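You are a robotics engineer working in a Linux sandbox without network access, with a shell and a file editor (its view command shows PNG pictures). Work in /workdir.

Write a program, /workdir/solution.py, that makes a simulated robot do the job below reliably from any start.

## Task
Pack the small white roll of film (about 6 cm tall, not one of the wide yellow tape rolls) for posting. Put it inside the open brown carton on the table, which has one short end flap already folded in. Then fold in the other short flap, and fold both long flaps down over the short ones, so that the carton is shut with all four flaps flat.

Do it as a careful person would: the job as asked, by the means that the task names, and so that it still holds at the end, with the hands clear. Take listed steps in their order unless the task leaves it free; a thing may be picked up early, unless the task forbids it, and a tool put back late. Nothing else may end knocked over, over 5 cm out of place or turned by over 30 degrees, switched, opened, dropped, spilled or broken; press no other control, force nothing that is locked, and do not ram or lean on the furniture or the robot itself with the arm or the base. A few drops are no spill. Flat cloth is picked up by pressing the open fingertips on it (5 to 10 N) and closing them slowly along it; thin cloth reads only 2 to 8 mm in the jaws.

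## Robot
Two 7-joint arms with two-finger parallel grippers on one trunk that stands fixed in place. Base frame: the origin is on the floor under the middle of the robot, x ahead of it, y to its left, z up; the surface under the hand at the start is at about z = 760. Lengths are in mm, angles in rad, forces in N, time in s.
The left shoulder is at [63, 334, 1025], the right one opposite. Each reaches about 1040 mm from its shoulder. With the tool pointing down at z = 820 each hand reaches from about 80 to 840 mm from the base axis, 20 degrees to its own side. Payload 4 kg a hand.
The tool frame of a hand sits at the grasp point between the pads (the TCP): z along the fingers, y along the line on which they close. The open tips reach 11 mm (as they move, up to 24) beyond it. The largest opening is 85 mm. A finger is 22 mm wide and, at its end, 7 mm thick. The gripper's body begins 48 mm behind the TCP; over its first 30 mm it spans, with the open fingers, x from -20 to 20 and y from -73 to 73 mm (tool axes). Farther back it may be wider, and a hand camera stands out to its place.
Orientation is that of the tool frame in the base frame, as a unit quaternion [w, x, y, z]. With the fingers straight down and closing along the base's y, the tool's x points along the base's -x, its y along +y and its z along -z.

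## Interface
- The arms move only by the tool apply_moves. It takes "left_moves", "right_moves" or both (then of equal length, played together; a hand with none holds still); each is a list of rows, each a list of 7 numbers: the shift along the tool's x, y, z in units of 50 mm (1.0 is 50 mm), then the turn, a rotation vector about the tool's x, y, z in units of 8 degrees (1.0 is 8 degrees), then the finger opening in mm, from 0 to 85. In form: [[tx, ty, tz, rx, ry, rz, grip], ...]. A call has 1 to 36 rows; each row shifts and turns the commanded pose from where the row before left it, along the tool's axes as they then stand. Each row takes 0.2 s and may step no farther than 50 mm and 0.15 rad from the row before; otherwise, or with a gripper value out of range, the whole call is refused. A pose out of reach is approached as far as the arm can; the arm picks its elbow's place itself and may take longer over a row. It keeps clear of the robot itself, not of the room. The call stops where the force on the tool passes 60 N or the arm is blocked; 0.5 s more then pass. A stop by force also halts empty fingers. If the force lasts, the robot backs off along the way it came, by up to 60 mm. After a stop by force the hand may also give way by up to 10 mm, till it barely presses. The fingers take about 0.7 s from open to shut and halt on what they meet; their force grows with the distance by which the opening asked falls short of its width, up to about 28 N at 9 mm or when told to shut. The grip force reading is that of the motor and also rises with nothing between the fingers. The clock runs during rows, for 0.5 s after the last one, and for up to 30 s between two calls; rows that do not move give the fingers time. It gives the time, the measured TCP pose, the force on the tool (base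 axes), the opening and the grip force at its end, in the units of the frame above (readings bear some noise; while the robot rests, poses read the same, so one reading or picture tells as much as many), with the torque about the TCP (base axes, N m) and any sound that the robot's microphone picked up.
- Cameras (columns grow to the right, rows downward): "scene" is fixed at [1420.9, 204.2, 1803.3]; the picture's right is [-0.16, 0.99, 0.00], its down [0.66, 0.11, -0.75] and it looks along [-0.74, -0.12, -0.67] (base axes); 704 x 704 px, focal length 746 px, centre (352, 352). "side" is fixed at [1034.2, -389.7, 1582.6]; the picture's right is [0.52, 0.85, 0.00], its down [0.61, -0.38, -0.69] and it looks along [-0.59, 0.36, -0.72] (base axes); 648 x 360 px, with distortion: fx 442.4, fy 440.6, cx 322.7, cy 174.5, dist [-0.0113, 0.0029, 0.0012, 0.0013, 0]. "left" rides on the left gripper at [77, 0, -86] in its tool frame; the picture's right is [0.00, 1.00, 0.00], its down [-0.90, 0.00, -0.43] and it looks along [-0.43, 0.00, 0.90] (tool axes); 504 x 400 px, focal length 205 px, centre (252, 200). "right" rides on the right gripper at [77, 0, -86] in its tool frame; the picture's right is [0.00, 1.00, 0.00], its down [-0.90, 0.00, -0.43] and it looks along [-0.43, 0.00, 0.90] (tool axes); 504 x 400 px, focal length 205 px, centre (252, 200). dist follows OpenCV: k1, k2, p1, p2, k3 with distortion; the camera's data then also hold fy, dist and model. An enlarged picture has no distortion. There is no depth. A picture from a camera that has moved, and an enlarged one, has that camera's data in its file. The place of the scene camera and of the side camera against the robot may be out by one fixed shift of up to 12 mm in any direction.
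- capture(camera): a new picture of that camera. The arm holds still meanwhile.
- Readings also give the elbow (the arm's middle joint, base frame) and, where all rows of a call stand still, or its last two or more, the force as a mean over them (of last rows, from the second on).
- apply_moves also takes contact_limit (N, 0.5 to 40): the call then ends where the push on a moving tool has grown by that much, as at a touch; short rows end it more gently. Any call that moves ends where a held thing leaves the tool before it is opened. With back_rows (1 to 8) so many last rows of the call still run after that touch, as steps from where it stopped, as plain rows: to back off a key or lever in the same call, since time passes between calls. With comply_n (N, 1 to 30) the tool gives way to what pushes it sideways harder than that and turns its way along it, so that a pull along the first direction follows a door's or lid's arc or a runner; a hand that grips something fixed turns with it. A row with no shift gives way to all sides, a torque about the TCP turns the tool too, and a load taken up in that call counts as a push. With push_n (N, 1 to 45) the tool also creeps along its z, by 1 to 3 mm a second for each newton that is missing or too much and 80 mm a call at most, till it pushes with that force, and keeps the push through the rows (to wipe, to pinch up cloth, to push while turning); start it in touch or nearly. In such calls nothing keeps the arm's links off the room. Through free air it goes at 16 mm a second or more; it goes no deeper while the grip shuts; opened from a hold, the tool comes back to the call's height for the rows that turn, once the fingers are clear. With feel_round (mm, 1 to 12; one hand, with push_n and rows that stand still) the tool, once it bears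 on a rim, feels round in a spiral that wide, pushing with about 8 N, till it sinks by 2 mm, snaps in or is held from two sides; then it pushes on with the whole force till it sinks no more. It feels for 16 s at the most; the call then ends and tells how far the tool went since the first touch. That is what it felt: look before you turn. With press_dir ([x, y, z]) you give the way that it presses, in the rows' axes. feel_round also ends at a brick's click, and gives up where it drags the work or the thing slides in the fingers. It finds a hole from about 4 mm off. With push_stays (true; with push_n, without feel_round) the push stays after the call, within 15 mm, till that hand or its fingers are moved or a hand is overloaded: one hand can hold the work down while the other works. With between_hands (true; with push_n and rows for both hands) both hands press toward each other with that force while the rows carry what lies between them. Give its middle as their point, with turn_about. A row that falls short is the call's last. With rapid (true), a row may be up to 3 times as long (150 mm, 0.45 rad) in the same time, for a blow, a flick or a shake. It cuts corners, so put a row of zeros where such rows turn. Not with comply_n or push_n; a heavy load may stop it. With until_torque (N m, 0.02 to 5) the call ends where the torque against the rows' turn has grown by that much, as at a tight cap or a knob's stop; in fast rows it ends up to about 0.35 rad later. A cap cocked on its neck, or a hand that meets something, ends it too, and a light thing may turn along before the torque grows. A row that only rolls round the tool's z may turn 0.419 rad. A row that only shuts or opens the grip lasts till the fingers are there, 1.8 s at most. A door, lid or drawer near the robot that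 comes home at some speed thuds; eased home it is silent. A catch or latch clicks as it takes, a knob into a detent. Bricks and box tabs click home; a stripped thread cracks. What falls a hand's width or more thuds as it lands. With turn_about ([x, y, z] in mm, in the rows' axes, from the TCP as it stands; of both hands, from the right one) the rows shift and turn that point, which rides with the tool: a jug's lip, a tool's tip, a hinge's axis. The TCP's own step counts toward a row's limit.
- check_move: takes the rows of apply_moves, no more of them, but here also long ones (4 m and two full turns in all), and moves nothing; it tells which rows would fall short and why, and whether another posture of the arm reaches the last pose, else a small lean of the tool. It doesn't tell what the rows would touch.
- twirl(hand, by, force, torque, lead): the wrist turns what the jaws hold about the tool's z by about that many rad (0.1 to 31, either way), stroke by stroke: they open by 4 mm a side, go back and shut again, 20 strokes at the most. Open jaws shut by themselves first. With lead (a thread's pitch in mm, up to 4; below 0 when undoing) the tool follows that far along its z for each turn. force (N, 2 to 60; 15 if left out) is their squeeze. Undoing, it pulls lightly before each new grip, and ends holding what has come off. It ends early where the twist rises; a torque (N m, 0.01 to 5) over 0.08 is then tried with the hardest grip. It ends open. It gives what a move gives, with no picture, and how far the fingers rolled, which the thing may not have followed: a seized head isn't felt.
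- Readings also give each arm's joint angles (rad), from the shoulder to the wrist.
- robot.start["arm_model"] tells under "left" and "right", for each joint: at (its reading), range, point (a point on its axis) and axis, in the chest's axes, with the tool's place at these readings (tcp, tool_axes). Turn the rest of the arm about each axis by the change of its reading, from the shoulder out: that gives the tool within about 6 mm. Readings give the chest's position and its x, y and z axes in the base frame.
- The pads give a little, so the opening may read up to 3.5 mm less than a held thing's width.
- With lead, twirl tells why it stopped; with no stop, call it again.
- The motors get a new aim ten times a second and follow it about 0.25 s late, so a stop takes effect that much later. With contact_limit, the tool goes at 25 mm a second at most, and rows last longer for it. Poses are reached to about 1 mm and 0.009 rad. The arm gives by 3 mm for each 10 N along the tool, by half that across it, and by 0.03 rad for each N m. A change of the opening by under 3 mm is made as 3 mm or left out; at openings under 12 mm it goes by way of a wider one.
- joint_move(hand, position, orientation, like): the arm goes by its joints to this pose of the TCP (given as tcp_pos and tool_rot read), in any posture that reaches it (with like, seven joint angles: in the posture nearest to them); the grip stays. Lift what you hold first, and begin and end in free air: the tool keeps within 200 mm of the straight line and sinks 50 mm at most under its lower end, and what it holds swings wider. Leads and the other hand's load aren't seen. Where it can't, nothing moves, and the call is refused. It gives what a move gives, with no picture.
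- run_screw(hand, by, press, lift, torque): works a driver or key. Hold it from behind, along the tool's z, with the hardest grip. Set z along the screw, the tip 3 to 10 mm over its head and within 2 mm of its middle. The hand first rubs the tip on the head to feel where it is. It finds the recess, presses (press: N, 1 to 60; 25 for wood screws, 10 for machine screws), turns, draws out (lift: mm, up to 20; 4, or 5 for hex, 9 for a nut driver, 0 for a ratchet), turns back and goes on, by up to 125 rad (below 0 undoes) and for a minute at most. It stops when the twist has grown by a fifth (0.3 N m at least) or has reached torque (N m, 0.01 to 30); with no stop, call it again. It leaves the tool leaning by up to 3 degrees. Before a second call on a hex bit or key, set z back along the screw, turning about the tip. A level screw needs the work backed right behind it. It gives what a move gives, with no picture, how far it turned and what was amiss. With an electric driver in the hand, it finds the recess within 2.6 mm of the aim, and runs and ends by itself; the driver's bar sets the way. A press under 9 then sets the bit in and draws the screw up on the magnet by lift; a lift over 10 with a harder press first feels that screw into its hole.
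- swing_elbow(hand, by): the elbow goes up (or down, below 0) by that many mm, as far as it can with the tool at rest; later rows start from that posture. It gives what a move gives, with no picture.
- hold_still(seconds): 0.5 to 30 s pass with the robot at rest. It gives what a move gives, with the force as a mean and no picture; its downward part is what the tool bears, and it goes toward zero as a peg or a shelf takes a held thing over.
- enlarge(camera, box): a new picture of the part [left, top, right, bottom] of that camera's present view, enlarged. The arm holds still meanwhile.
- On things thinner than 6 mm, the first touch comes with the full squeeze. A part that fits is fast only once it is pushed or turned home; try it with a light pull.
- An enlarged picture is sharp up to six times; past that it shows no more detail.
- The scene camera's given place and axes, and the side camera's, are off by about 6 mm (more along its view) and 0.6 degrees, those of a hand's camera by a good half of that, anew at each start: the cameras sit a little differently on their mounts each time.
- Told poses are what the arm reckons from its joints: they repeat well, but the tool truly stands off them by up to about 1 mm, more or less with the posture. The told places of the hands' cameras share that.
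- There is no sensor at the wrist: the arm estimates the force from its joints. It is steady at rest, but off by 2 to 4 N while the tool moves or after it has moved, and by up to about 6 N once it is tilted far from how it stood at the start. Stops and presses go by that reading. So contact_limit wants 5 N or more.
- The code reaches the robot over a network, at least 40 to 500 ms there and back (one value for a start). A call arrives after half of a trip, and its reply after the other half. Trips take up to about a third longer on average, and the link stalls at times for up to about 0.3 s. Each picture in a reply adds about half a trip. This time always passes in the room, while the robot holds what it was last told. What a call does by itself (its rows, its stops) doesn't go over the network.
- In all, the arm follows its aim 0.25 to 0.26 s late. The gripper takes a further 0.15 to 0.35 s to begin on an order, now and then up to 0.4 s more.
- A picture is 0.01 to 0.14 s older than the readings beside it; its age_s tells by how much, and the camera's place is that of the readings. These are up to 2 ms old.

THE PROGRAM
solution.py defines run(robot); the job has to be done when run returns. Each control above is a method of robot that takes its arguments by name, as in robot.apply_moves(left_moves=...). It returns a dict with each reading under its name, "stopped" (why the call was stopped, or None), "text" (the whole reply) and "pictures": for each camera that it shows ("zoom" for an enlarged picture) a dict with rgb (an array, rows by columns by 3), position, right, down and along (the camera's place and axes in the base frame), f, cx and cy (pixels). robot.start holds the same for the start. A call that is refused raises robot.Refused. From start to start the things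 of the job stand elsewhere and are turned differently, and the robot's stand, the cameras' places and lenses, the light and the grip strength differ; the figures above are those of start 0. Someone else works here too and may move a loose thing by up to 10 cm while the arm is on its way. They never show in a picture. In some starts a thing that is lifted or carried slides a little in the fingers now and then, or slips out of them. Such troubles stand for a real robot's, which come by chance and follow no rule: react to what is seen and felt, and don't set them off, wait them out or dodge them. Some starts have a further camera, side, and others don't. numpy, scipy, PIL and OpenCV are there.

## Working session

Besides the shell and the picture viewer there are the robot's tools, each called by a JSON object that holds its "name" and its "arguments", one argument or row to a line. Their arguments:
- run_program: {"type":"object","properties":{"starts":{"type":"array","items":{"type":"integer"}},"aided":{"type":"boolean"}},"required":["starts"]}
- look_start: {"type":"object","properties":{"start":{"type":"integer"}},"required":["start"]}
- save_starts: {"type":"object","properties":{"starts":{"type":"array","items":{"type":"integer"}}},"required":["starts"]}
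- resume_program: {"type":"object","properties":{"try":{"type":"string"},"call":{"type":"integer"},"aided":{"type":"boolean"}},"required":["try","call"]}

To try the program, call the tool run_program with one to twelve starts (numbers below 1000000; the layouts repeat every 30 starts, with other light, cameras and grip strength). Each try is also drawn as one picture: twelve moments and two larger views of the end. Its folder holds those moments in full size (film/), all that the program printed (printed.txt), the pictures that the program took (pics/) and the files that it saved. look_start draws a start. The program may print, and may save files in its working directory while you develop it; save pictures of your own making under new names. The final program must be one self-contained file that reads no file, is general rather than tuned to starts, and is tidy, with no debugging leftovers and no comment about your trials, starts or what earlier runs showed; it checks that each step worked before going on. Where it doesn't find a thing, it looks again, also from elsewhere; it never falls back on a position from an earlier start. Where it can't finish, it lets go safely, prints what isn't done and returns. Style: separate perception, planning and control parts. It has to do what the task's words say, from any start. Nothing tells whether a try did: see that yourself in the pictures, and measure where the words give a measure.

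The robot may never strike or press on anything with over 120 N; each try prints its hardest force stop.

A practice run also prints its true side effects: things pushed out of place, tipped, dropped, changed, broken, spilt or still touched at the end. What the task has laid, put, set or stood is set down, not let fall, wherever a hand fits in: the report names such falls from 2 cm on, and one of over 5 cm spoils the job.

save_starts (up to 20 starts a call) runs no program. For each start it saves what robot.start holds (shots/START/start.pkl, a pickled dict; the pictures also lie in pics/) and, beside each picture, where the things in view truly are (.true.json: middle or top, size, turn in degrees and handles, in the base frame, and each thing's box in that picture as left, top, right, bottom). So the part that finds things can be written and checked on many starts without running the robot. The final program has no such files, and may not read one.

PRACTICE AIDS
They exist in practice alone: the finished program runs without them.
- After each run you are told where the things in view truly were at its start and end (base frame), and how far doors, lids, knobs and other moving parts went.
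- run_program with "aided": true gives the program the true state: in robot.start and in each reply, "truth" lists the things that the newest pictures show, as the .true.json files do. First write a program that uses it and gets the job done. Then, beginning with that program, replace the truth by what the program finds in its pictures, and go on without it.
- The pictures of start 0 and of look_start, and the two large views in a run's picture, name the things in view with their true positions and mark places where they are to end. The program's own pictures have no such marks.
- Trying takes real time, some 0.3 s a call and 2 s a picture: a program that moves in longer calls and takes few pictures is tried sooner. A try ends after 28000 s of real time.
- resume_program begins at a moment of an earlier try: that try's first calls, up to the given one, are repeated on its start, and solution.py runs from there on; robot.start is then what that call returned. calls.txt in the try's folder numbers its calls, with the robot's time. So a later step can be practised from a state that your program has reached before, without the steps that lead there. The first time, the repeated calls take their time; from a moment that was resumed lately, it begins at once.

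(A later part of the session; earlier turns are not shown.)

{"name": "run_program", "arguments": {
  "starts": [54,55,95,96,2,9,14,21,27,33],
  "aided": true
}}

```text
start 54: the program ran to its end; ended at 281 s after 127 calls; force stops 0; side effects: none; picture: runs/025_start54/film.png
truly, at the start (base frame, mm): white film roll middle [878.0, 265.0, 792.0], turned -90.0 degrees; mailer carton middle [677.0, -464.0, 796.0], turned 11.0 degrees; mailer carton left flap middle [521.0, -496.0, 893.0], turned to 7.0 degrees (shut -90.0, open 60.0); mailer carton front flap middle [702.0, -590.0, 897.0], turned to 6.0 degrees (shut -90.0, open 60.0); mailer carton back flap middle [652.0, -340.0, 898.0], turned to 4.0 degrees (shut -90.0, open 60.0); yellow parcel tape middle [536.0, 284.0, 784.0], turned -90.0 degrees; white ballpoint pen middle [583.0, 341.0, 766.0], turned -93.0 degrees; amber parcel tape middle [518.0, 179.0, 782.0], turned -90.0 degrees; black divider board middle [672.0, 247.0, 835.0], turned -112.0 degrees; mat grip pack middle [670.0, 284.0, 776.0], turned -93.0 degrees
truly, at the end (base frame, mm): white film roll middle [634.0, -474.0, 797.0], turned -98.0 degrees; mailer carton middle [677.0, -464.0, 796.0], turned 11.0 degrees; mailer carton left flap middle [588.0, -482.0, 832.0], turned to -90.0 degrees (shut -90.0, open 60.0); mailer carton front flap middle [689.0, -524.0, 837.0], turned to -90.0 degrees (shut -90.0, open 60.0); mailer carton back flap middle [665.0, -404.0, 837.0], turned to -90.0 degrees (shut -90.0, open 60.0)
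truly, parts that move: mailer carton left flap turns from -90 (shut) to 60 (open) degrees: 7 at the start, -90 to 7 on the way, -90 at the end; mailer carton front flap turns from -90 (shut) to 60 (open) degrees: 6 at the start, -90 to 6.1 on the way, -90 at the end; mailer carton back flap turns from -90 (shut) to 60 (open) degrees: 4 at the start, -90 to 4 on the way, -90 at the end; mailer carton right flap turns from -90 (shut) to 60 (open) degrees: -90 at the start, -90 to -90 on the way, -90 at the end; stapler arm turns from 0 (shut) to 9 (open) degrees: -0 at the start, -0 to -0 on the way, -0 at the end
INJECT left 0.75 [621.  -9. 917.]
The roll slipped out of the fingers; looking for it again.
The roll is packed and the carton is shut.

start 55: the program ran to its end; ended at 350 s after 158 calls; force stops 0; side effects: none; picture: runs/025_start55/film.png
truly, at the start (base frame, mm): white film roll middle [778.0, 315.0, 792.0], turned -90.0 degrees; mailer carton middle [650.0, -279.0, 796.0], turned -65.0 degrees; mailer carton left flap middle [584.0, -134.0, 893.0], turned to 7.0 degrees (shut -90.0, open 60.0); mailer carton front flap middle [533.0, -333.0, 897.0], turned to 6.0 degrees (shut -90.0, open 60.0); mailer carton back flap middle [765.0, -227.0, 898.0], turned to 4.0 degrees (shut -90.0, open 60.0); mailer carton right flap middle [688.0, -362.0, 832.0], turned to -90.0 degrees (shut -90.0, open 60.0); dispatch pad middle [470.0, 30.0, 764.0], turned -94.0 degrees; shipping label middle [605.0, 15.0, 761.0], its own corners [[564.0, -48.0, 761.0], [640.0, -52.0, 761.0], [646.0, 78.0, 761.0], [570.0, 82.0, 761.0]], 100% lying open; amber parcel tape middle [418.0, 229.0, 782.0], turned -90.0 degrees; mat grip pack middle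 [563.0, 201.0, 776.0], turned -93.0 degrees; black divider board middle [572.0, 297.0, 835.0], turned -112.0 degrees
truly, at the end (base frame, mm): white film roll middle [625.0, -228.0, 794.0], turned 147.0 degrees; mailer carton middle [650.0, -279.0, 796.0], turned -65.0 degrees; mailer carton left flap middle [612.0, -196.0, 832.0], turned to -90.0 degrees (shut -90.0, open 60.0); mailer carton front flap middle [594.0, -305.0, 837.0], turned to -90.0 degrees (shut -90.0, open 60.0); mailer carton back flap middle [706.0, -254.0, 837.0], turned to -90.0 degrees (shut -90.0, open 60.0)
truly, parts that move: mailer carton left flap turns from -90 (shut) to 60 (open) degrees: 7 at the start, -90 to 7 on the way, -90 at the end; mailer carton front flap turns from -90 (shut) to 60 (open) degrees: 6 at the start, -90 to 6.1 on the way, -90 at the end; mailer carton back flap turns from -90 (shut) to 60 (open) degrees: 4 at the start, -90 to 4 on the way, -90 at the end; mailer carton right flap turns from -90 (shut) to 60 (open) degrees: -90 at the start, -90 to -90 on the way, -90 at the end; stapler arm turns from 0 (shut) to 9 (open) degrees: -0 at the start, -0 to -0 on the way, -0 at the end
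INJECT left 0.75 [778. 174. 918.]
The roll slipped out of the fingers; looking for it again.
The roll is packed and the carton is shut.

start 95: the program ran to its end; ended at 804 s after 372 calls; force stops 3, the hardest at 66 N; side effects: none; picture: runs/025_start95/film.png
truly, at the start (base frame, mm): white film roll middle [828.0, 265.0, 792.0], turned -90.0 degrees; mailer carton middle [586.0, -319.0, 796.0], turned 72.0 degrees; mailer carton left flap middle [536.0, -471.0, 893.0], turned to 7.0 degrees (shut -90.0, open 60.0); mailer carton front flap middle [708.0, -359.0, 897.0], turned to 6.0 degrees (shut -90.0, open 60.0); mailer carton back flap middle [466.0, -280.0, 898.0], turned to 4.0 degrees (shut -90.0, open 60.0); dispatch pad middle [520.0, -20.0, 764.0], turned -94.0 degrees; amber parcel tape middle [468.0, 179.0, 782.0], turned -90.0 degrees; mailer carton right flap middle [614.0, -233.0, 832.0], turned to -90.0 degrees (shut -90.0, open 60.0); black divider board middle [622.0, 247.0, 835.0], turned -112.0 degrees; mat grip pack middle [613.0, 151.0, 776.0], turned -93.0 degrees
truly, at the end (base frame, mm): mailer carton middle [586.0, -325.0, 796.0], turned 72.0 degrees; mailer carton left flap middle [558.0, -412.0, 832.0], turned to -90.0 degrees (shut -90.0, open 60.0); mailer carton front flap middle [645.0, -344.0, 837.0], turned to -90.0 degrees (shut -90.0, open 60.0); mailer carton back flap middle [528.0, -306.0, 837.0], turned to -90.0 degrees (shut -90.0, open 60.0)
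truly, parts that move: mailer carton left flap turns from -90 (shut) to 60 (open) degrees: 7 at the start, -90 to 8 on the way, -90 at the end; mailer carton front flap turns from -90 (shut) to 60 (open) degrees: 6 at the start, -90 to 6.3 on the way, -90 at the end; mailer carton back flap turns from -90 (shut) to 60 (open) degrees: 4 at the start, -90 to 4.9 on the way, -90 at the end; mailer carton right flap turns from -90 (shut) to 60 (open) degrees: -90 at the start, -90 to -90 on the way, -90 at the end; stapler arm turns from 0 (shut) to 9 (open) degrees: -0 at the start, -0 to -0 on the way, -0 at the end
INJECT right 0.75 [ 512.  -76. 1057.]
The roll slipped out of the fingers; looking for it again.
The roll was not gripped where it had been seen; looking for it again.
The roll was not gripped where it had been seen; looking for it again.
The roll was not gripped where it had been seen; looking for it again.
The roll was not gripped where it had been seen; looking for it again.
The roll is packed and the carton is shut.

start 96: the program ran to its end; ended at 351 s after 159 calls; force stops 0; side effects: none; picture: runs/025_start96/film.png
truly, at the start (base frame, mm): white film roll middle [828.0, 215.0, 792.0], turned -90.0 degrees; mailer carton middle [575.0, -354.0, 796.0], turned 165.0 degrees; mailer carton left flap middle [729.0, -396.0, 893.0], turned to 7.0 degrees (shut -90.0, open 60.0); mailer carton front flap middle [609.0, -230.0, 897.0], turned to 6.0 degrees (shut -90.0, open 60.0); mailer carton back flap middle [542.0, -476.0, 898.0], turned to 4.0 degrees (shut -90.0, open 60.0); mailer carton right flap middle [487.0, -330.0, 832.0], turned to -90.0 degrees (shut -90.0, open 60.0); dispatch pad middle [520.0,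 -70.0, 764.0], turned -94.0 degrees; amber parcel tape middle [468.0, 129.0, 782.0], turned -90.0 degrees
truly, at the end (base frame, mm): white film roll middle [604.0, -387.0, 797.0], turned -106.0 degrees; mailer carton middle [575.0, -354.0, 796.0], turned 165.0 degrees; mailer carton left flap middle [663.0, -378.0, 832.0], turned to -90.0 degrees (shut -90.0, open 60.0); mailer carton front flap middle [591.0, -295.0, 837.0], turned to -90.0 degrees (shut -90.0, open 60.0); mailer carton back flap middle [559.0, -413.0, 837.0], turned to -90.0 degrees (shut -90.0, open 60.0)
truly, parts that move: mailer carton left flap turns from -90 (shut) to 60 (open) degrees: 7 at the start, -90 to 7 on the way, -90 at the end; mailer carton front flap turns from -90 (shut) to 60 (open) degrees: 6 at the start, -90 to 6.1 on the way, -90 at the end; mailer carton back flap turns from -90 (shut) to 60 (open) degrees: 4 at the start, -90 to 4 on the way, -90 at the end; mailer carton right flap turns from -90 (shut) to 60 (open) degrees: -90 at the start, -90 to -90 on the way, -90 at the end; stapler arm turns from 0 (shut) to 9 (open) degrees: -0 at the start, -0 to -0 on the way, -0 at the end; parcel scale tare button slides from 0 (shut) to 2 (open) mm: -0 at the start, -0 to -0 on the way, -0 at the end
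INJECT left 0.75 [769.  59. 916.]
The roll slipped out of the fingers; looking for it again.
The roll is packed and the carton is shut.

start 2: the program ran to its end; ended at 343 s after 127 calls; force stops 0; side effects: box divider was pushed out of place; picture: runs/025_start2/film.png
truly, at the start (base frame, mm): white film roll middle [778.0, 315.0, 792.0], turned -90.0 degrees; mailer carton middle [517.0, -249.0, 796.0], turned 139.0 degrees; mailer carton left flap middle [638.0, -353.0, 893.0], turned to 7.0 degrees (shut -90.0, open 60.0); mailer carton front flap middle [601.0, -152.0, 897.0], turned to 6.0 degrees (shut -90.0, open 60.0); mailer carton back flap middle [434.0, -345.0, 898.0], turned to 4.0 degrees (shut -90.0, open 60.0); dispatch pad middle [470.0, 30.0, 764.0], turned -94.0 degrees; shipping label middle [605.0, 15.0, 761.0], its own corners [[564.0, -48.0, 761.0], [640.0, -52.0, 761.0], [646.0, 78.0, 761.0], [570.0, 82.0, 761.0]], 100% lying open; mat grip pack middle [563.0, 201.0, 776.0], turned -93.0 degrees; mailer carton right flap middle [448.0, -190.0, 832.0], turned to -90.0 degrees (shut -90.0, open 60.0); mat grip pack middle [559.0, 201.0, 768.0], turned -93.0 degrees; black divider board middle [572.0, 297.0, 835.0], turned -112.0 degrees; mat grip pack middle [561.0, 246.0, 776.0], turned -93.0 degrees; amber parcel tape middle [418.0, 229.0, 782.0], turned -90.0 degrees; mat grip pack middle [569.0, 245.0, 768.0], turned -93.0 degrees; black grip box middle [597.0, 267.0, 797.0], turned -93.0 degrees; orange crayon marker middle [659.0, 256.0, 774.0], turned 177.0 degrees
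truly, at the end (base frame, mm): white film roll middle [581.0, -305.0, 795.0], turned -130.0 degrees; mailer carton middle [517.0, -249.0, 796.0], turned 139.0 degrees; mailer carton left flap middle [586.0, -309.0, 832.0], turned to -90.0 degrees (shut -90.0, open 60.0); mailer carton front flap middle [557.0, -203.0, 837.0], turned to -90.0 degrees (shut -90.0, open 60.0); mailer carton back flap middle [477.0, -296.0, 837.0], turned to -90.0 degrees (shut -90.0, open 60.0)
truly, parts that move: mailer carton left flap turns from -90 (shut) to 60 (open) degrees: 7 at the start, -90 to 7 on the way, -90 at the end; mailer carton front flap turns from -90 (shut) to 60 (open) degrees: 6 at the start, -90 to 6.1 on the way, -90 at the end; mailer carton back flap turns from -90 (shut) to 60 (open) degrees: 4 at the start, -90 to 4 on the way, -90 at the end; mailer carton right flap turns from -90 (shut) to 60 (open) degrees: -90 at the start, -90 to -90 on the way, -90 at the end; stapler arm turns from 0 (shut) to 9 (open) degrees: -0 at the start, -0 to -0 on the way, -0 at the end
INJECT left 0.75 [780. 246. 917.]
The roll slipped out of the fingers; looking for it again.
The roll is packed and the carton is shut.

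start 9: the program ran to its end; ended at 398 s after 184 calls; force stops 0; side effects: none; picture: runs/025_start9/film.png
truly, at the start (base frame, mm): white film roll middle [778.0, 315.0, 792.0], turned -90.0 degrees; mailer carton middle [536.0, -285.0, 796.0], turned -157.0 degrees; mailer carton left flap middle [683.0, -224.0, 893.0], turned to 7.0 degrees (shut -90.0, open 60.0); mailer carton front flap middle [487.0, -167.0, 897.0], turned to 6.0 degrees (shut -90.0, open 60.0); mailer carton back flap middle [584.0, -402.0, 898.0], turned to 4.0 degrees (shut -90.0, open 60.0); mailer carton right flap middle [452.0, -320.0, 832.0], turned to -90.0 degrees (shut -90.0, open 60.0); dispatch pad middle [470.0, 30.0, 764.0], turned -94.0 degrees; shipping label middle [605.0, 15.0, 761.0], its own corners [[564.0, -48.0, 761.0], [640.0, -52.0, 761.0], [646.0, 78.0, 761.0], [570.0, 82.0, 761.0]], 100% lying open; mat grip pack middle [563.0, 201.0, 776.0], turned -93.0 degrees; black divider board middle [572.0, 297.0, 835.0], turned -112.0 degrees; mat grip pack middle [559.0, 201.0, 768.0], turned -93.0 degrees; mat grip pack middle [561.0, 246.0, 776.0], turned -93.0 degrees; amber parcel tape middle [418.0, 229.0, 782.0], turned -90.0 degrees; mat grip pack middle [569.0, 245.0, 768.0], turned -93.0 degrees; black grip box middle [597.0, 267.0, 797.0], turned -93.0 degrees; orange crayon marker middle [659.0, 256.0, 774.0], turned 177.0 degrees
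truly, at the end (base frame, mm): white film roll middle [588.0, -260.0, 794.0], turned -12.0 degrees; mailer carton middle [536.0, -285.0, 796.0], turned -157.0 degrees; mailer carton left flap middle [620.0, -250.0, 832.0], turned to -90.0 degrees (shut -90.0, open 60.0); mailer carton front flap middle [513.0, -228.0, 837.0], turned to -90.0 degrees (shut -90.0, open 60.0); mailer carton back flap middle [560.0, -342.0, 837.0], turned to -90.0 degrees (shut -90.0, open 60.0)
truly, parts that move: mailer carton left flap turns from -90 (shut) to 60 (open) degrees: 7 at the start, -90 to 7 on the way, -90 at the end; mailer carton front flap turns from -90 (shut) to 60 (open) degrees: 6 at the start, -90 to 6.1 on the way, -90 at the end; mailer carton back flap turns from -90 (shut) to 60 (open) degrees: 4 at the start, -90 to 4 on the way, -90 at the end; mailer carton right flap turns from -90 (shut) to 60 (open) degrees: -90 at the start, -90 to -90 on the way, -90 at the end; stapler arm turns from 0 (shut) to 9 (open) degrees: -0 at the start, -0 to -0 on the way, -0 at the end
INJECT right 0.75 [ 474.   20. 1057.]
The roll slipped out of the fingers; looking for it again.
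The roll is packed and the carton is shut.

start 14: the program ran to its end; ended at 381 s after 162 calls; force stops 0; side effects: none; picture: runs/025_start14/film.png
truly, at the start (base frame, mm): white film roll middle [828.0, 265.0, 792.0], turned -90.0 degrees; mailer carton middle [559.0, -505.0, 796.0], turned 26.0 degrees; mailer carton left flap middle [416.0, -575.0, 893.0], turned to 7.0 degrees (shut -90.0, open 60.0); mailer carton front flap middle [616.0, -620.0, 897.0], turned to 6.0 degrees (shut -90.0, open 60.0); mailer carton back flap middle [503.0, -392.0, 898.0], turned to 4.0 degrees (shut -90.0, open 60.0); mailer carton right flap middle [641.0, -465.0, 832.0], turned to -90.0 degrees (shut -90.0, open 60.0); dispatch pad middle [520.0, -20.0, 764.0], turned -94.0 degrees; amber parcel tape middle [468.0, 179.0, 782.0], turned -90.0 degrees
truly, at the end (base frame, mm): white film roll middle [505.0, -531.0, 795.0], turned 175.0 degrees; mailer carton middle [559.0, -505.0, 796.0], turned 26.0 degrees; mailer carton left flap middle [478.0, -545.0, 832.0], turned to -90.0 degrees (shut -90.0, open 60.0); mailer carton front flap middle [586.0, -560.0, 837.0], turned to -90.0 degrees (shut -90.0, open 60.0); mailer carton back flap middle [532.0, -450.0, 837.0], turned to -90.0 degrees (shut -90.0, open 60.0)
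truly, parts that move: mailer carton left flap turns from -90 (shut) to 60 (open) degrees: 7 at the start, -90 to 7 on the way, -90 at the end; mailer carton front flap turns from -90 (shut) to 60 (open) degrees: 6 at the start, -90 to 6.1 on the way, -90 at the end; mailer carton back flap turns from -90 (shut) to 60 (open) degrees: 4 at the start, -90 to 4 on the way, -90 at the end; mailer carton right flap turns from -90 (shut) to 60 (open) degrees: -90 at the start, -90 to -90 on the way, -90 at the end; stapler arm turns from 0 (shut) to 9 (open) degrees: -0 at the start, -0 to -0 on the way, -0 at the end
INJECT right 0.75 [ 639. -232. 1057.]
The roll slipped out of the fingers; looking for it again.
The roll is packed and the carton is shut.

start 21: the program ran to its end; ended at 421 s after 162 calls; force stops 0; side effects: none; picture: runs/025_start21/film.png
truly, at the start (base frame, mm): white film roll middle [828.0, 315.0, 792.0], turned -90.0 degrees; mailer carton middle [567.0, -462.0, 796.0], turned -20.0 degrees; mailer carton left flap middle [417.0, -408.0, 893.0], turned to 7.0 degrees (shut -90.0, open 60.0); mailer carton front flap middle [524.0, -583.0, 897.0], turned to 6.0 degrees (shut -90.0, open 60.0); mailer carton back flap middle [610.0, -343.0, 898.0], turned to 4.0 degrees (shut -90.0, open 60.0); dispatch pad middle [520.0, 30.0, 764.0], turned -94.0 degrees; shipping label middle [655.0, 15.0, 761.0], its own corners [[614.0, -48.0, 761.0], [690.0, -52.0, 761.0], [696.0, 78.0, 761.0], [620.0, 82.0, 761.0]], 100% lying open; mailer carton right flap middle [653.0, -493.0, 832.0], turned to -90.0 degrees (shut -90.0, open 60.0); mat grip pack middle [613.0, 201.0, 776.0], turned -93.0 degrees; amber parcel tape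 middle [468.0, 229.0, 782.0], turned -90.0 degrees; black divider board middle [622.0, 297.0, 835.0], turned -111.0 degrees; mat grip pack middle [611.0, 246.0, 776.0], turned -93.0 degrees; mat grip pack middle [619.0, 245.0, 768.0], turned -93.0 degrees; black grip box middle [647.0, 267.0, 797.0], turned -93.0 degrees; mat grip pack middle [621.0, 290.0, 776.0], turned -93.0 degrees; orange crayon marker middle [709.0, 256.0, 774.0], turned 177.0 degrees
truly, at the end (base frame, mm): white film roll middle [508.0, -442.0, 795.0], turned 76.0 degrees; mailer carton middle [567.0, -462.0, 796.0], turned -20.0 degrees; mailer carton left flap middle [482.0, -431.0, 832.0], turned to -90.0 degrees (shut -90.0, open 60.0); mailer carton front flap middle [546.0, -520.0, 837.0], turned to -90.0 degrees (shut -90.0, open 60.0); mailer carton back flap middle [588.0, -404.0, 837.0], turned to -90.0 degrees (shut -90.0, open 60.0)
truly, parts that move: mailer carton left flap turns from -90 (shut) to 60 (open) degrees: 7 at the start, -90 to 7 on the way, -90 at the end; mailer carton front flap turns from -90 (shut) to 60 (open) degrees: 6 at the start, -90 to 6.1 on the way, -90 at the end; mailer carton back flap turns from -90 (shut) to 60 (open) degrees: 4 at the start, -90 to 4.1 on the way, -90 at the end; mailer carton right flap turns from -90 (shut) to 60 (open) degrees: -90 at the start, -90 to -90 on the way, -90 at the end
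INJECT right 0.75 [ 641. -184. 1043.]
The roll slipped out of the fingers; looking for it again.
The roll is packed and the carton is shut.

start 27: the program ran to its end; ended at 361 s after 158 calls; force stops 0; side effects: none; picture: runs/025_start27/film.png
truly, at the start (base frame, mm): white film roll middle [848.0, 246.0, 792.0], turned -179.0 degrees; mailer carton middle [587.0, -461.0, 796.0], turned 138.0 degrees; mailer carton left flap middle [706.0, -567.0, 893.0], turned to 7.0 degrees (shut -90.0, open 60.0); mailer carton front flap middle [673.0, -365.0, 897.0], turned to 6.0 degrees (shut -90.0, open 60.0); mailer carton back flap middle [503.0, -555.0, 898.0], turned to 4.0 degrees (shut -90.0, open 60.0); dispatch pad middle [520.0, -20.0, 764.0], turned -94.0 degrees; mailer carton right flap middle [519.0, -400.0, 832.0], turned to -90.0 degrees (shut -90.0, open 60.0); shipping label middle [655.0, -35.0, 761.0], its own corners [[614.0, -98.0, 761.0], [690.0, -102.0, 761.0], [696.0, 28.0, 761.0], [620.0, 32.0, 761.0]], 100% lying open; mat grip pack middle [613.0, 151.0, 776.0], turned -93.0 degrees; amber parcel tape middle [468.0, 179.0, 782.0], turned -90.0 degrees; black divider board middle [622.0, 247.0, 835.0], turned -111.0 degrees; mat grip pack middle [611.0, 196.0, 776.0], turned -93.0 degrees; mat grip pack middle [619.0, 195.0, 768.0], turned -93.0 degrees; black grip box middle [647.0, 217.0, 797.0], turned -93.0 degrees; mat grip pack middle [621.0, 240.0, 776.0], turned -93.0 degrees; mat grip pack middle [617.0, 240.0, 768.0], turned -93.0 degrees
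truly, at the end (base frame, mm): white film roll middle [620.0, -493.0, 795.0], turned -36.0 degrees; mailer carton middle [587.0, -461.0, 796.0], turned 138.0 degrees; mailer carton left flap middle [655.0, -522.0, 832.0], turned to -90.0 degrees (shut -90.0, open 60.0); mailer carton front flap middle [628.0, -415.0, 837.0], turned to -90.0 degrees (shut -90.0, open 60.0); mailer carton back flap middle [546.0, -507.0, 837.0], turned to -90.0 degrees (shut -90.0, open 60.0)
truly, parts that move: mailer carton left flap turns from -90 (shut) to 60 (open) degrees: 7 at the start, -90 to 7 on the way, -90 at the end; mailer carton front flap turns from -90 (shut) to 60 (open) degrees: 6 at the start, -90 to 6.1 on the way, -90 at the end; mailer carton back flap turns from -90 (shut) to 60 (open) degrees: 4 at the start, -90 to 4 on the way, -90 at the end; mailer carton right flap turns from -90 (shut) to 60 (open) degrees: -90 at the start, -90 to -90 on the way, -90 at the end; stapler arm turns from 0 (shut) to 9 (open) degrees: -0 at the start, -0 to -0 on the way, -0 at the end; parcel scale tare button slides from 0 (shut) to 2 (open) mm: -0 at the start, -0 to -0 on the way, -0 at the end
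INJECT left 0.75 [846.  34. 918.]
The roll slipped out of the fingers; looking for it again.
The roll is packed and the carton is shut.

start 33: the program ran to its end; ended at 295 s after 126 calls; force stops 0; side effects: none; picture: runs/025_start33/film.png
truly, at the start (base frame, mm): white film roll middle [778.0, 415.0, 792.0], turned -90.0 degrees; mailer carton middle [575.0, -383.0, 796.0], turned 132.0 degrees; mailer carton left flap middle [682.0, -501.0, 893.0], turned to 7.0 degrees (shut -90.0, open 60.0); mailer carton front flap middle [670.0, -297.0, 897.0], turned to 6.0 degrees (shut -90.0, open 60.0); mailer carton back flap middle [482.0, -468.0, 898.0], turned to 4.0 degrees (shut -90.0, open 60.0); mailer carton right flap middle [514.0, -316.0, 832.0], turned to -90.0 degrees (shut -90.0, open 60.0); black divider board middle [572.0, 397.0, 835.0], turned -111.0 degrees; yellow parcel tape middle [436.0, 434.0, 784.0], turned -90.0 degrees; amber parcel tape middle [418.0, 329.0, 782.0], turned -90.0 degrees; white ballpoint pen middle [482.0, 491.0, 766.0], turned -93.0 degrees; mat grip pack middle [569.0, 435.0, 776.0], turned -93.0 degrees; mat grip pack middle [571.0, 390.0, 776.0], turned -93.0 degrees; mat grip pack middle [561.0, 346.0, 776.0], turned -93.0 degrees; black grip box middle [597.0, 367.0, 797.0], turned -93.0 degrees; mat grip pack middle [563.0, 301.0, 776.0], turned -93.0 degrees
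truly, at the end (base frame, mm): white film roll middle [633.0, -402.0, 795.0], turned 128.0 degrees; mailer carton middle [576.0, -383.0, 796.0], turned 132.0 degrees; mailer carton left flap middle [637.0, -450.0, 832.0], turned to -90.0 degrees (shut -90.0, open 60.0); mailer carton front flap middle [621.0, -342.0, 837.0], turned to -90.0 degrees (shut -90.0, open 60.0); mailer carton back flap middle [530.0, -424.0, 837.0], turned to -90.0 degrees (shut -90.0, open 60.0)
truly, parts that move: mailer carton left flap turns from -90 (shut) to 60 (open) degrees: 7 at the start, -90 to 7 on the way, -90 at the end; mailer carton front flap turns from -90 (shut) to 60 (open) degrees: 6 at the start, -90 to 6.1 on the way, -90 at the end; mailer carton back flap turns from -90 (shut) to 60 (open) degrees: 4 at the start, -90 to 4 on the way, -90 at the end; mailer carton right flap turns from -90 (shut) to 60 (open) degrees: -90 at the start, -90 to -90 on the way, -90 at the end; top drawer unit drawer slides from 0 (shut) to 455 (open) mm: 0 at the start, 0 to 0 on the way, 0 at the end; stapler arm turns from 0 (shut) to 9 (open) degrees: -0 at the start, -0 to -0 on the way, -0 at the end; parcel scale tare button slides from 0 (shut) to 2 (open) mm: -0 at the start, -0 to -0 on the way, -0 at the end
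INJECT left 0.75 [635. -11. 917.]
The roll slipped out of the fingers; looking for it again.
The roll is packed and the carton is shut.
```

```bash
cd /workdir; sed 's/^      /  /; s/apply //' runs/025_start95/log.txt | grep -n -E 'INJ|inspect|choose|take|deliver|carton_moved -> T|put_back|left the|force|find_roll|locate|fold|block' | cut -c1-230
```

```text
8:locate_carton -> None (3.1s)
22:inspect -> [0.79, Roll[831.1 264.5 795. ]S] (3.4s)
23:find_roll -> Roll[831.1 264.5 795. ]S (14.3s)
29:choose_grasp -> [left, Pose[831. 264. 807.]lean24, [510. -20. 760.]] (0.6s)
44:take -> Roll[830.2 264.3 792. ]S (0.5s)
49:  34 92.0 left [511.7, -20.1, 814.2] w 57.8 36.2 F [0.1, -1.1, -1.0] ([510.0, -19.0, 799.0], 0) stopped in row 19 (left hand): the force on the tool changed by as muc 
50:  35 93.5 left [511.1, -20.1, 814.2] w 57.8 35.5 F [-0.4, -0.4, -0.4] ([509.0, -19.0, 799.0], 0) stopped in row 4 (left hand): the force on the tool changed by as much 
55:deliver -> True (0.0s)
66:inspect -> [0.69, Roll[500.5 -20.5 792.2]S] (5.1s)
67:find_roll -> Roll[500.5 -20.5 792.2]S (5.1s)
68:choose_grasp -> [right, Pose[500. -20. 807.]lean0, None] (0.3s)
83:take -> Roll[499.1 -22.7 792. ]S (0.6s)
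90:INJECT right 0.2273186159031037 0.75 [ 512.  -76. 1057.]
91:deliver -> False (0.3s)
100:locate_carton -> None (2.1s)
109:inspect -> [0.60, Roll[ 480.2 -114.9  780. ]L16] (5.0s)
110:find_roll -> Roll[ 480.2 -114.9  780. ]L16 (5.0s)
115:choose_grasp -> [right, Pose[ 480. -115.  793.]lean16, [510. -20. 760.]] (3.0s)
126:  86 190.3 right [497.5, -119.5, 863.3] w 84.7 0.1 F [0.6, 2.2, 6.3] ([489.0, -113.0, 789.0], 90) stopped in row 2 (right hand): the force on the tool passed its limit  ['stops so far: 1, the hardest at 65 N']
127:take -> None (0.6s)
138:inspect -> [0.24, Roll[552.7 -32.6 781.6]L86] (5.1s)
153:inspect -> [0.53, Roll[ 481.  -115.1  779.9]L14] (3.2s)
154:find_roll -> Roll[ 481.  -115.1  779.9]L14 (17.9s)
159:choose_grasp -> [right, Pose[ 481. -115.  793.]lean16, [510. -15. 760.]] (2.6s)
170:  114 253.5 right [496.8, -117.6, 863.0] w 84.7 0.0 F [-0.4, 2.4, 5.9] ([489.0, -113.0, 789.0], 90) stopped in row 2 (right hand): the force on the tool passed its limit  ['stops so far: 2, the hardest at 66 N']
171:take -> None (0.5s)
182:inspect -> [0.26, Roll[623.5 -59.5 790.9]L87] (4.6s)
197:inspect -> [0.53, Roll[ 480.5 -115.   780.9]L16] (3.3s)
198:find_roll -> Roll[ 480.5 -115.   780.9]L16 (17.6s)
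203:choose_grasp -> [right, Pose[ 481. -115.  793.]lean16, [510. -15. 760.]] (2.7s)
215:take -> None (0.4s)
226:inspect -> [0.32, Roll[560.1 -53.9 798. ]L86] (5.0s)
241:inspect -> [0.47, Roll[ 480.6 -114.1  781.1]L16] (2.9s)
251:inspect -> [0.43, Roll[ 477.7 -107.2  782.1]L14] (3.4s)
261:inspect -> [0.31, Roll[ 480.3 -114.1  782.1]L17] (3.0s)
273:inspect -> [0.14, Roll[475.9   0.4 788.7]L85] (2.4s)
283:inspect -> [0.30, Roll[575.9 -33.2 796.4]L85] (3.3s)
290:inspect -> [0.00, None] (0.1s)
305:inspect -> [0.32, Roll[561.9 -47.8 797.6]L86] (2.1s)
315:inspect -> [0.16, Roll[ 240.1 -204.9  791.4]L-4] (2.0s)
330:inspect -> [0.38, Roll[566.2  -9.8 782.5]L87] (2.1s)
347:inspect -> [0.30, Roll[889.5 299.2 776.2]L-3] (1.9s)
353:inspect -> [0.00, None] (0.8s)
376:find_roll -> Roll[ 480.6 -114.1  781.1]L16 (48.0s)
380:choose_grasp -> [right, Pose[ 481. -114.  793.]lean16, [510. -20. 760.]] (2.6s)
391:  257 557.7 right [495.9, -121.4, 857.2] w 84.7 0.0 F [0.6, -0.6, -0.4] ([489.0, -113.0, 789.0], 90) stopped in row 2 (right hand): the force on the tool passed its limit  ['stops so far: 3, the hardest at 66 N']
392:take -> None (0.5s)
403:inspect -> [0.51, Roll[ 480.1 -114.5  780.7]L14] (3.5s)
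404:find_roll -> Roll[ 480.1 -114.5  780.7]L14 (3.5s)
409:choose_grasp -> [right, Pose[ 480. -114.  793.]lean16, [510. -15. 760.]] (2.5s)
422:take -> Roll[ 492.8 -122.   789.7]L16 (0.4s)
427:  282 609.4 right [510.0, -15.3, 800.9] w 62.3 36.0 F [-0.1, -0.6, -0.4] ([512.0, -7.0, 797.0], 90) stopped in row 18 (right hand): the force on the tool changed by as mu ['stops so far: 3, the hardest at 66 N']
428:  283 610.8 right [510.0, -15.3, 800.9] w 62.3 36.4 F [0.1, -0.4, -0.2] ([512.0, -7.0, 797.0], 90) stopped in row 4 (right hand): the force on the tool changed by as muc ['stops so far: 3, the hardest at 66 N']
433:deliver -> True (0.0s)
444:inspect -> [0.70, Roll[502.7 -19.8 786.9]L-5] (4.9s)
445:find_roll -> Roll[502.7 -19.8 786.9]L-5 (4.9s)
446:choose_grasp -> [right, Pose[503. -20. 793.]lean0, None] (0.4s)
459:take -> Roll[495.9 -13.9 789.7]L-5 (0.4s)
466:  309 662.6 right [558.5, -374.9, 790.5] w 56.6 35.1 F [2.0, 0.6, 1.3] ([569.0, -368.0, 795.0], 90) stopped in row 23 (right hand): the force on the tool changed by as mu ['stops so far: 3, the hardest at 66 N']
467:  310 664.1 right [558.4, -374.9, 790.5] w 56.6 35.7 F [1.6, 0.7, 1.4] ([569.0, -368.0, 795.0], 90) stopped in row 4 (right hand): the force on the tool changed by as muc ['stops so far: 3, the hardest at 66 N']
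472:deliver -> True (0.4s)
483:inspect -> [0.75, Roll[ 563.5 -367.3  786.3]L40] (2.1s)
484:find_roll -> Roll[ 563.5 -367.3  786.3]L40 (2.1s)
492:locate_carton -> None (1.9s)
493:plan_fold -> [Pose[ 507. -535.  959.]lean0, Pose[ 522. -488.  959.]lean0, Pose[ 527. -474.  959.]lean0, Pose[ 531. -460.  957.]lean0] (0.0s)
501:  333 713.4 right [556.3, -386.0, 858.1] w 0.0 25.4 F [-0.7, 1.0, 0.4] ([572.0, -371.0, 795.0], 90) stopped in row 9 (right hand): the force on the tool changed by as muc ['heard: thud', 'stops so far: 3, the hardest at 66 N']
502:  334 714.9 right [555.9, -386.0, 858.1] w 0.0 26.8 F [-0.3, 0.2, -0.1] ([572.0, -371.0, 795.0], 90) stopped in row 4 (right hand): the force on the tool changed by as muc ['stops so far: 3, the hardest at 66 N']
503:fold -> None (0.2s)
512:locate_carton -> None (1.2s)
513:plan_fold -> [Pose[ 414. -275.  966.]lean0, Pose[ 447. -286.  965.]lean0, Pose[ 460. -290.  965.]lean0, Pose[ 473. -294.  962.]lean0] (0.0s)
521:  348 748.2 right [544.0, -318.1, 862.7] w 0.0 26.0 F [1.2, 0.3, -0.2] ([572.0, -371.0, 795.0], 90) stopped in row 9 (right hand): the force on the tool changed by as muc ['heard: thud', 'stops so far: 3, the hardest at 66 N']
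522:  349 749.7 right [543.9, -318.1, 862.8] w 0.0 25.7 F [1.5, 0.1, -0.7] ([572.0, -371.0, 795.0], 90) stopped in row 4 (right hand): the force on the tool changed by as muc ['stops so far: 3, the hardest at 66 N']
523:fold -> None (0.2s)
532:locate_carton -> None (2.1s)
533:plan_fold -> [Pose[ 754. -387.  962.]lean16, Pose[ 707. -371.  962.]lean16, Pose[ 693. -367.  963.]lean16, Pose[ 680. -362.  963.]lean16] (0.1s)
541:  363 786.9 right [599.3, -335.8, 864.9] w 0.0 25.9 F [-0.1, 0.7, -0.7] ([572.0, -371.0, 795.0], 90) stopped in row 10 (right hand): the force on the tool changed by as mu ['stops so far: 3, the hardest at 66 N']
542:  364 788.4 right [599.2, -335.7, 864.9] w 0.0 25.6 F [-0.3, 0.1, -0.8] ([572.0, -371.0, 795.0], 90) stopped in row 4 (right hand): the force on the tool changed by as muc ['stops so far: 3, the hardest at 66 N']
543:fold -> None (0.2s)
552:locate_carton -> None (1.8s)
```

View /workdir/runs/025_start95/film.png

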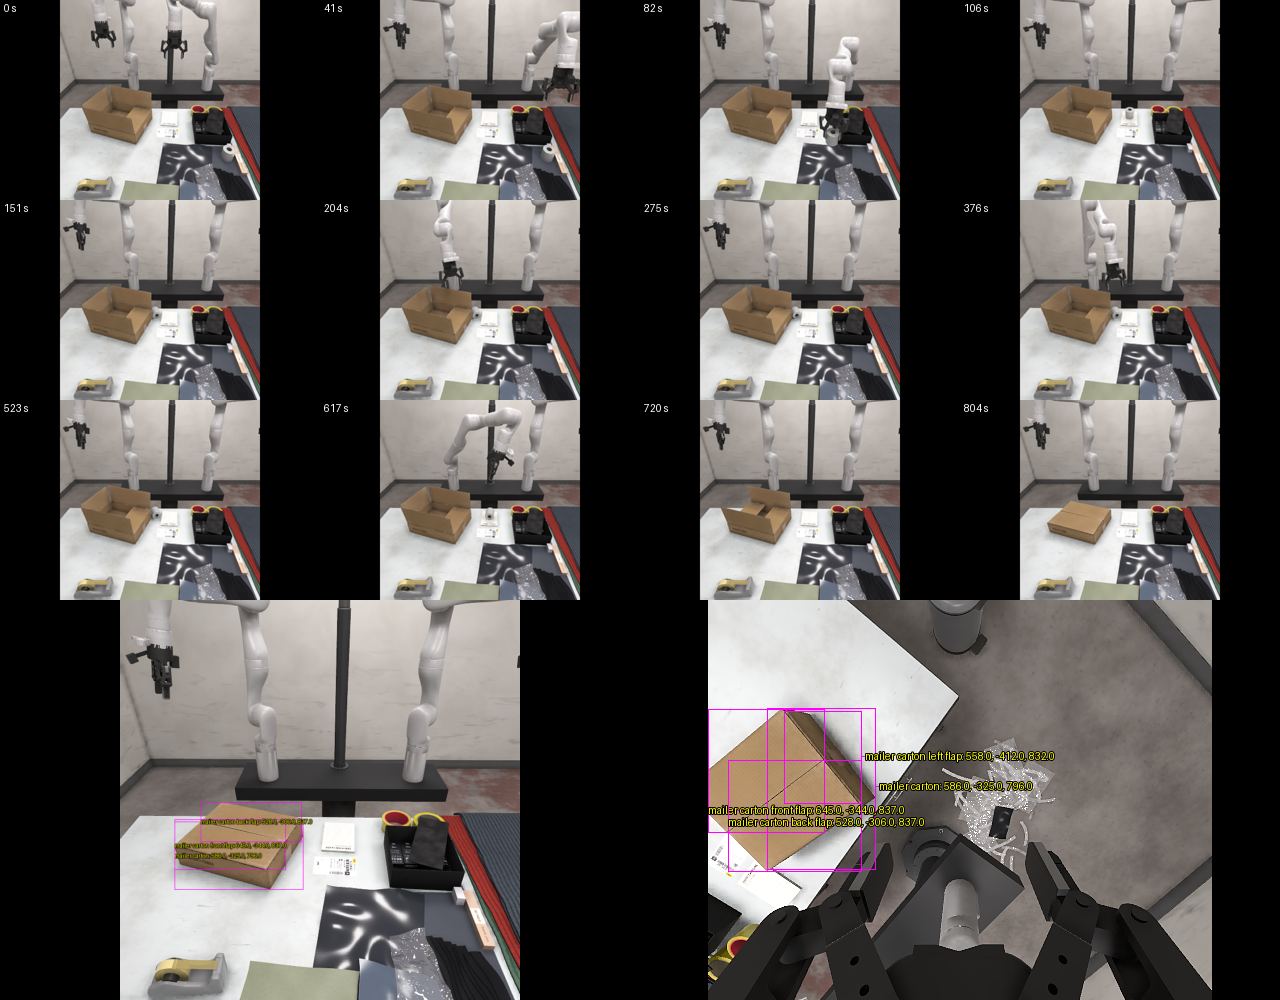

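```bash
cd /workdir; sed 's/^      /  /; s/apply //' runs/025_start95/log.txt | sed -n '100,128p;159,172p;203,216p;380,393p;409,423p' | cut -c1-200; ls runs/025_start95/pics | sed -n 1,400p | grep -E '^0(8[0-9])'
```

```text
locate_carton -> None (2.1s)
  70 joint 160.9 right [468.3, -99.9, 1079.6] w 84.7 0.1 F [2.8, 0.6, 0.1] ([489.0, -114.0, 789.0], 90)  
  71 162.2 right [468.2, -100.7, 1006.3] w 84.7 0.0 F [1.4, 1.7, -1.3] ([489.0, -114.0, 789.0], 90)  
  72 pic right 23 ([489.0, -114.0, 789.0], 90, -74.0)
search_roll -> [[0.43, Roll[ 481.3 -114.5  788.7]L18], [0.42, Roll[538.2 -45.2 863.7]L87], [0.40, Roll[605.1 -48.2 826.7]L86], [0.39, Roll[568.4 -20.8 788.7]L86]] (2.4s)
  73 167.0 right [267.0, -138.9, 1007.0] w 84.7 0.0 F [0.7, 1.2, -0.6] ([489.0, -114.0, 789.0], 90)  
  74 pic right 24 ([489.0, -114.0, 789.0], 90, -74.0)
search_roll -> [[0.61, Roll[ 476.9 -114.3  788.7]L17], [0.36, Roll[ 449.1 -113.8  826.7]L17], [0.28, Roll[456.  -39.7 788.7]L85], [0.28, Roll[402.4 -51.5 826.7]L89]] (1.4s)
best_of_pair -> [0.60, Roll[ 480.2 -114.9  780. ]L16] (1.1s)
inspect -> [0.60, Roll[ 480.2 -114.9  780. ]L16] (5.0s)
find_roll -> Roll[ 480.2 -114.9  780. ]L16 (5.0s)
  75 173.0 right [267.6, -138.7, 1080.1] w 84.7 0.1 F [1.4, 0.3, 0.8] ([489.0, -114.0, 789.0], 90)  
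  76 joint 175.8 right [555.8, -64.1, 1086.0] w 84.7 0.0 F [0.1, 0.0, -0.5] ([489.0, -114.0, 789.0], 90)  
  77 pic right 25 ([489.0, -114.0, 789.0], 90, -74.0)
bare_spots -> [[510. -20. 760.], [ 925. -195.  760.], [480. -15. 760.], [ 895. -195.  760.]] (0.1s)
choose_grasp -> [right, Pose[ 480. -115.  793.]lean16, [510. -20. 760.]] (3.0s)
  78 joint 182.2 right [480.5, -115.0, 1080.5] w 84.7 0.1 F [-0.5, -0.1, -0.4] ([489.0, -114.0, 789.0], 90)  
  79 183.7 right [479.4, -114.8, 961.7] w 84.7 0.0 F [-0.3, 0.9, -0.7] ([489.0, -114.0, 789.0], 90)  
  80 184.9 right [479.6, -115.1, 962.1] w 84.7 0.1 F [0.2, 1.0, -0.3] ([489.0, -114.0, 789.0], 90)  
  81 pic right 26 ([489.0, -114.0, 789.0], 90, -74.0)
track_roll -> Roll[ 492.9 -122.6  782.9]L15 (0.2s)
  82 186.8 right [494.0, -122.4, 863.9] w 84.7 0.0 F [1.3, 0.1, 11.1] ([489.0, -114.0, 789.0], 90)  
  83 187.7 right [494.7, -122.2, 862.9] w 84.7 0.1 F [-0.4, -1.1, 22.0] ([489.0, -114.0, 789.0], 90)  
  84 pic right 27 ([489.0, -113.0, 789.0], 90, -74.0)
track_roll -> Roll[ 492.8 -122.1  784.2]L16 (0.3s)
  85 189.1 right [494.5, -118.9, 861.4] w 84.7 0.1 F [-3.4, -0.9, 43.2] ([489.0, -113.0, 789.0], 90)  
  86 190.3 right [497.5, -119.5, 863.3] w 84.7 0.1 F [0.6, 2.2, 6.3] ([489.0, -113.0, 789.0], 90) stopped in row 2 (right hand): the force on the tool passed its limit  ['stops so far: 1, the hardest 
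take -> None (0.6s)
  87 191.6 right [497.6, -119.5, 863.4] w 84.7 0.1 F [0.7, 2.1, 6.9] ([489.0, -114.0, 789.0], 90)  ['stops so far: 1, the hardest at 65 N']
choose_grasp -> [right, Pose[ 481. -115.  793.]lean16, [510. -15. 760.]] (2.6s)
  106 joint 245.2 right [481.2, -115.3, 1079.7] w 84.7 0.0 F [0.2, 0.4, -0.9] ([489.0, -114.0, 789.0], 90)  ['stops so far: 1, the hardest at 65 N']
  107 246.6 right [481.1, -114.5, 962.2] w 84.7 0.1 F [-0.3, -0.6, 0.1] ([489.0, -114.0, 789.0], 90)  ['stops so far: 1, the hardest at 65 N']
  108 247.9 right [481.1, -114.5, 962.9] w 84.7 0.0 F [0.0, -1.2, 0.5] ([489.0, -114.0, 789.0], 90)  ['stops so far: 1, the hardest at 65 N']
  109 pic right 35 ([489.0, -114.0, 789.0], 90, -74.0)
track_roll -> Roll[ 492.5 -123.2  783.1]L15 (0.2s)
  110 249.8 right [495.2, -123.3, 864.1] w 84.7 0.1 F [-1.1, -1.7, 11.9] ([489.0, -114.0, 789.0], 90)  ['stops so far: 1, the hardest at 65 N']
  111 250.9 right [493.6, -122.7, 862.8] w 84.7 0.1 F [-0.5, -1.9, 22.5] ([489.0, -114.0, 789.0], 90)  ['stops so far: 1, the hardest at 65 N']
  112 pic right 36 ([489.0, -114.0, 789.0], 90, -74.0)
track_roll -> Roll[ 492.1 -121.7  785.5]L15 (0.2s)
  113 252.3 right [494.2, -118.5, 861.6] w 84.7 0.0 F [-3.1, -0.5, 43.7] ([489.0, -113.0, 789.0], 90)  ['stops so far: 1, the hardest at 65 N']
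  114 253.5 right [496.8, -117.6, 863.0] w 84.7 0.0 F [-0.4, 2.4, 5.9] ([489.0, -113.0, 789.0], 90) stopped in row 2 (right hand): the force on the tool passed its limit  ['stops so far: 2, the hardes
take -> None (0.5s)
  115 254.7 right [496.4, -117.7, 863.1] w 84.7 0.1 F [-0.1, 2.1, 6.0] ([489.0, -113.0, 789.0], 90)  ['stops so far: 2, the hardest at 66 N']
choose_grasp -> [right, Pose[ 481. -115.  793.]lean16, [510. -15. 760.]] (2.7s)
  134 joint 308.2 right [480.7, -115.2, 1079.9] w 84.7 0.0 F [1.9, 0.1, -0.6] ([489.0, -113.0, 789.0], 90)  ['stops so far: 2, the hardest at 66 N']
  135 309.7 right [480.4, -114.9, 962.2] w 84.7 0.1 F [1.0, 0.9, 1.5] ([489.0, -113.0, 789.0], 90)  ['stops so far: 2, the hardest at 66 N']
  136 311.0 right [480.4, -115.1, 962.7] w 84.7 0.1 F [1.1, 0.7, 1.5] ([489.0, -113.0, 789.0], 90)  ['stops so far: 2, the hardest at 66 N']
  137 pic right 44 ([489.0, -113.0, 789.0], 90, -73.0)
track_roll -> Roll[ 491.9 -117.3  781.1]L19 (0.2s)
  138 312.9 right [493.0, -116.6, 862.9] w 84.7 0.1 F [-1.5, -0.4, 10.1] ([489.0, -113.0, 789.0], 90)  ['stops so far: 2, the hardest at 66 N']
  139 313.7 right [493.4, -116.4, 862.2] w 84.7 0.1 F [-2.9, -1.1, 17.1] ([489.0, -113.0, 789.0], 90)  ['stops so far: 2, the hardest at 66 N']
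  140 pic right 45 ([489.0, -113.0, 789.0], 90, -73.0)
track_roll -> Roll[ 492.6 -121.9  784.5]L16 (0.2s)
  141 315.0 right [495.2, -117.4, 860.7] w 84.7 0.0 F [-2.5, 3.4, 38.1] ([489.0, -113.0, 789.0], 90)  ['stops so far: 2, the hardest at 66 N']
  142 316.1 right [494.8, -118.1, 859.4] w 84.7 0.0 F [-2.1, 6.6, 57.1] ([489.0, -113.0, 789.0], 90)  ['stops so far: 2, the hardest at 66 N']
take -> None (0.4s)
  143 317.3 right [494.7, -118.4, 859.3] w 84.7 0.0 F [-2.5, 6.2, 57.6] ([489.0, -113.0, 789.0], 90)  ['stops so far: 2, the hardest at 66 N']
choose_grasp -> [right, Pose[ 481. -114.  793.]lean16, [510. -20. 760.]] (2.6s)
  249 joint 549.5 right [480.4, -114.6, 1080.1] w 84.7 0.1 F [1.3, -0.1, 0.1] ([489.0, -113.0, 789.0], 90)  ['stops so far: 2, the hardest at 66 N']
  250 550.9 right [480.9, -114.5, 962.1] w 84.7 0.0 F [0.6, -1.0, -0.4] ([489.0, -113.0, 789.0], 90)  ['stops so far: 2, the hardest at 66 N']
  251 552.2 right [480.7, -114.3, 962.4] w 84.7 0.1 F [0.8, -0.6, -0.2] ([489.0, -113.0, 789.0], 90)  ['stops so far: 2, the hardest at 66 N']
  252 pic right 81 ([489.0, -113.0, 789.0], 90, -73.0)
track_roll -> Roll[ 492.9 -122.8  782.8]L16 (0.1s)
  253 554.2 right [494.0, -122.6, 862.9] w 84.7 0.2 F [-1.1, -3.3, 10.4] ([489.0, -113.0, 789.0], 90)  ['stops so far: 2, the hardest at 66 N']
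  254 555.1 right [493.8, -121.8, 862.3] w 84.7 0.1 F [-1.7, -2.1, 18.1] ([489.0, -113.0, 789.0], 90)  ['stops so far: 2, the hardest at 66 N']
  255 pic right 82 ([489.0, -113.0, 789.0], 90, -73.0)
track_roll -> Roll[ 492.6 -121.7  785.2]L15 (0.2s)
  256 556.4 right [495.8, -118.8, 860.9] w 84.7 0.1 F [-3.5, -1.3, 40.4] ([489.0, -113.0, 789.0], 90)  ['stops so far: 2, the hardest at 66 N']
  257 557.7 right [495.9, -121.4, 857.2] w 84.7 0.0 F [0.6, -0.6, -0.4] ([489.0, -113.0, 789.0], 90) stopped in row 2 (right hand): the force on the tool passed its limit  ['stops so far: 3, the harde
take -> None (0.5s)
  258 559.0 right [495.5, -119.6, 859.1] w 84.7 0.0 F [-0.8, -0.3, -0.2] ([489.0, -113.0, 789.0], 90)  ['stops so far: 3, the hardest at 66 N']
choose_grasp -> [right, Pose[ 480. -114.  793.]lean16, [510. -15. 760.]] (2.5s)
  268 joint 584.8 right [479.5, -113.6, 1080.3] w 84.7 0.0 F [0.3, -0.5, -0.3] ([489.0, -113.0, 789.0], 90)  ['stops so far: 3, the hardest at 66 N']
  269 586.3 right [480.4, -115.5, 962.7] w 84.7 0.0 F [-0.2, -1.0, 0.2] ([489.0, -113.0, 789.0], 90)  ['stops so far: 3, the hardest at 66 N']
  270 587.5 right [480.4, -115.6, 962.5] w 84.7 0.1 F [-0.4, -0.2, 0.0] ([489.0, -113.0, 789.0], 90)  ['stops so far: 3, the hardest at 66 N']
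  271 pic right 86 ([489.0, -113.0, 789.0], 90, -73.0)
track_roll -> Roll[ 492.8 -122.9  782.8]L15 (0.2s)
  272 589.4 right [493.8, -122.0, 862.4] w 84.7 0.0 F [0.2, 0.6, 10.2] ([489.0, -113.0, 789.0], 90)  ['stops so far: 3, the hardest at 66 N']
  273 590.4 right [492.4, -122.8, 852.8] w 84.7 0.1 F [0.1, 0.2, -0.8] ([489.0, -113.0, 789.0], 90)  ['stops so far: 3, the hardest at 66 N']
  274 pic right 87 ([489.0, -113.0, 789.0], 90, -73.0)
track_roll -> Roll[ 492.8 -122.   784.8]L16 (0.2s)
  275 591.7 right [492.4, -121.9, 848.2] w 84.7 0.1 F [-0.1, -0.1, 0.2] ([489.0, -113.0, 789.0], 90)  ['stops so far: 3, the hardest at 66 N']
  276 594.8 right [493.3, -123.3, 791.6] w 84.7 0.0 F [0.6, 0.7, 0.5] ([489.0, -113.0, 789.0], 90)  ['stops so far: 3, the hardest at 66 N']
  277 596.6 right [493.0, -122.7, 792.8] w 62.3 36.2 F [1.1, 1.5, 1.9] ([489.0, -116.0, 789.0], 90)  ['stops so far: 3, the hardest at 66 N']
take -> Roll[ 492.8 -122.   789.7]L16 (0.4s)
  278 599.7 right [492.3, -123.1, 1052.1] w 62.3 35.9 F [0.9, -0.3, -1.0] ([489.0, -116.0, 1048.0], 90)  ['stops so far: 3, the hardest at 66 N']
085_scene.json
085_scene.png
086_side.json
086_side.png
089_right.json
089_right.png
```

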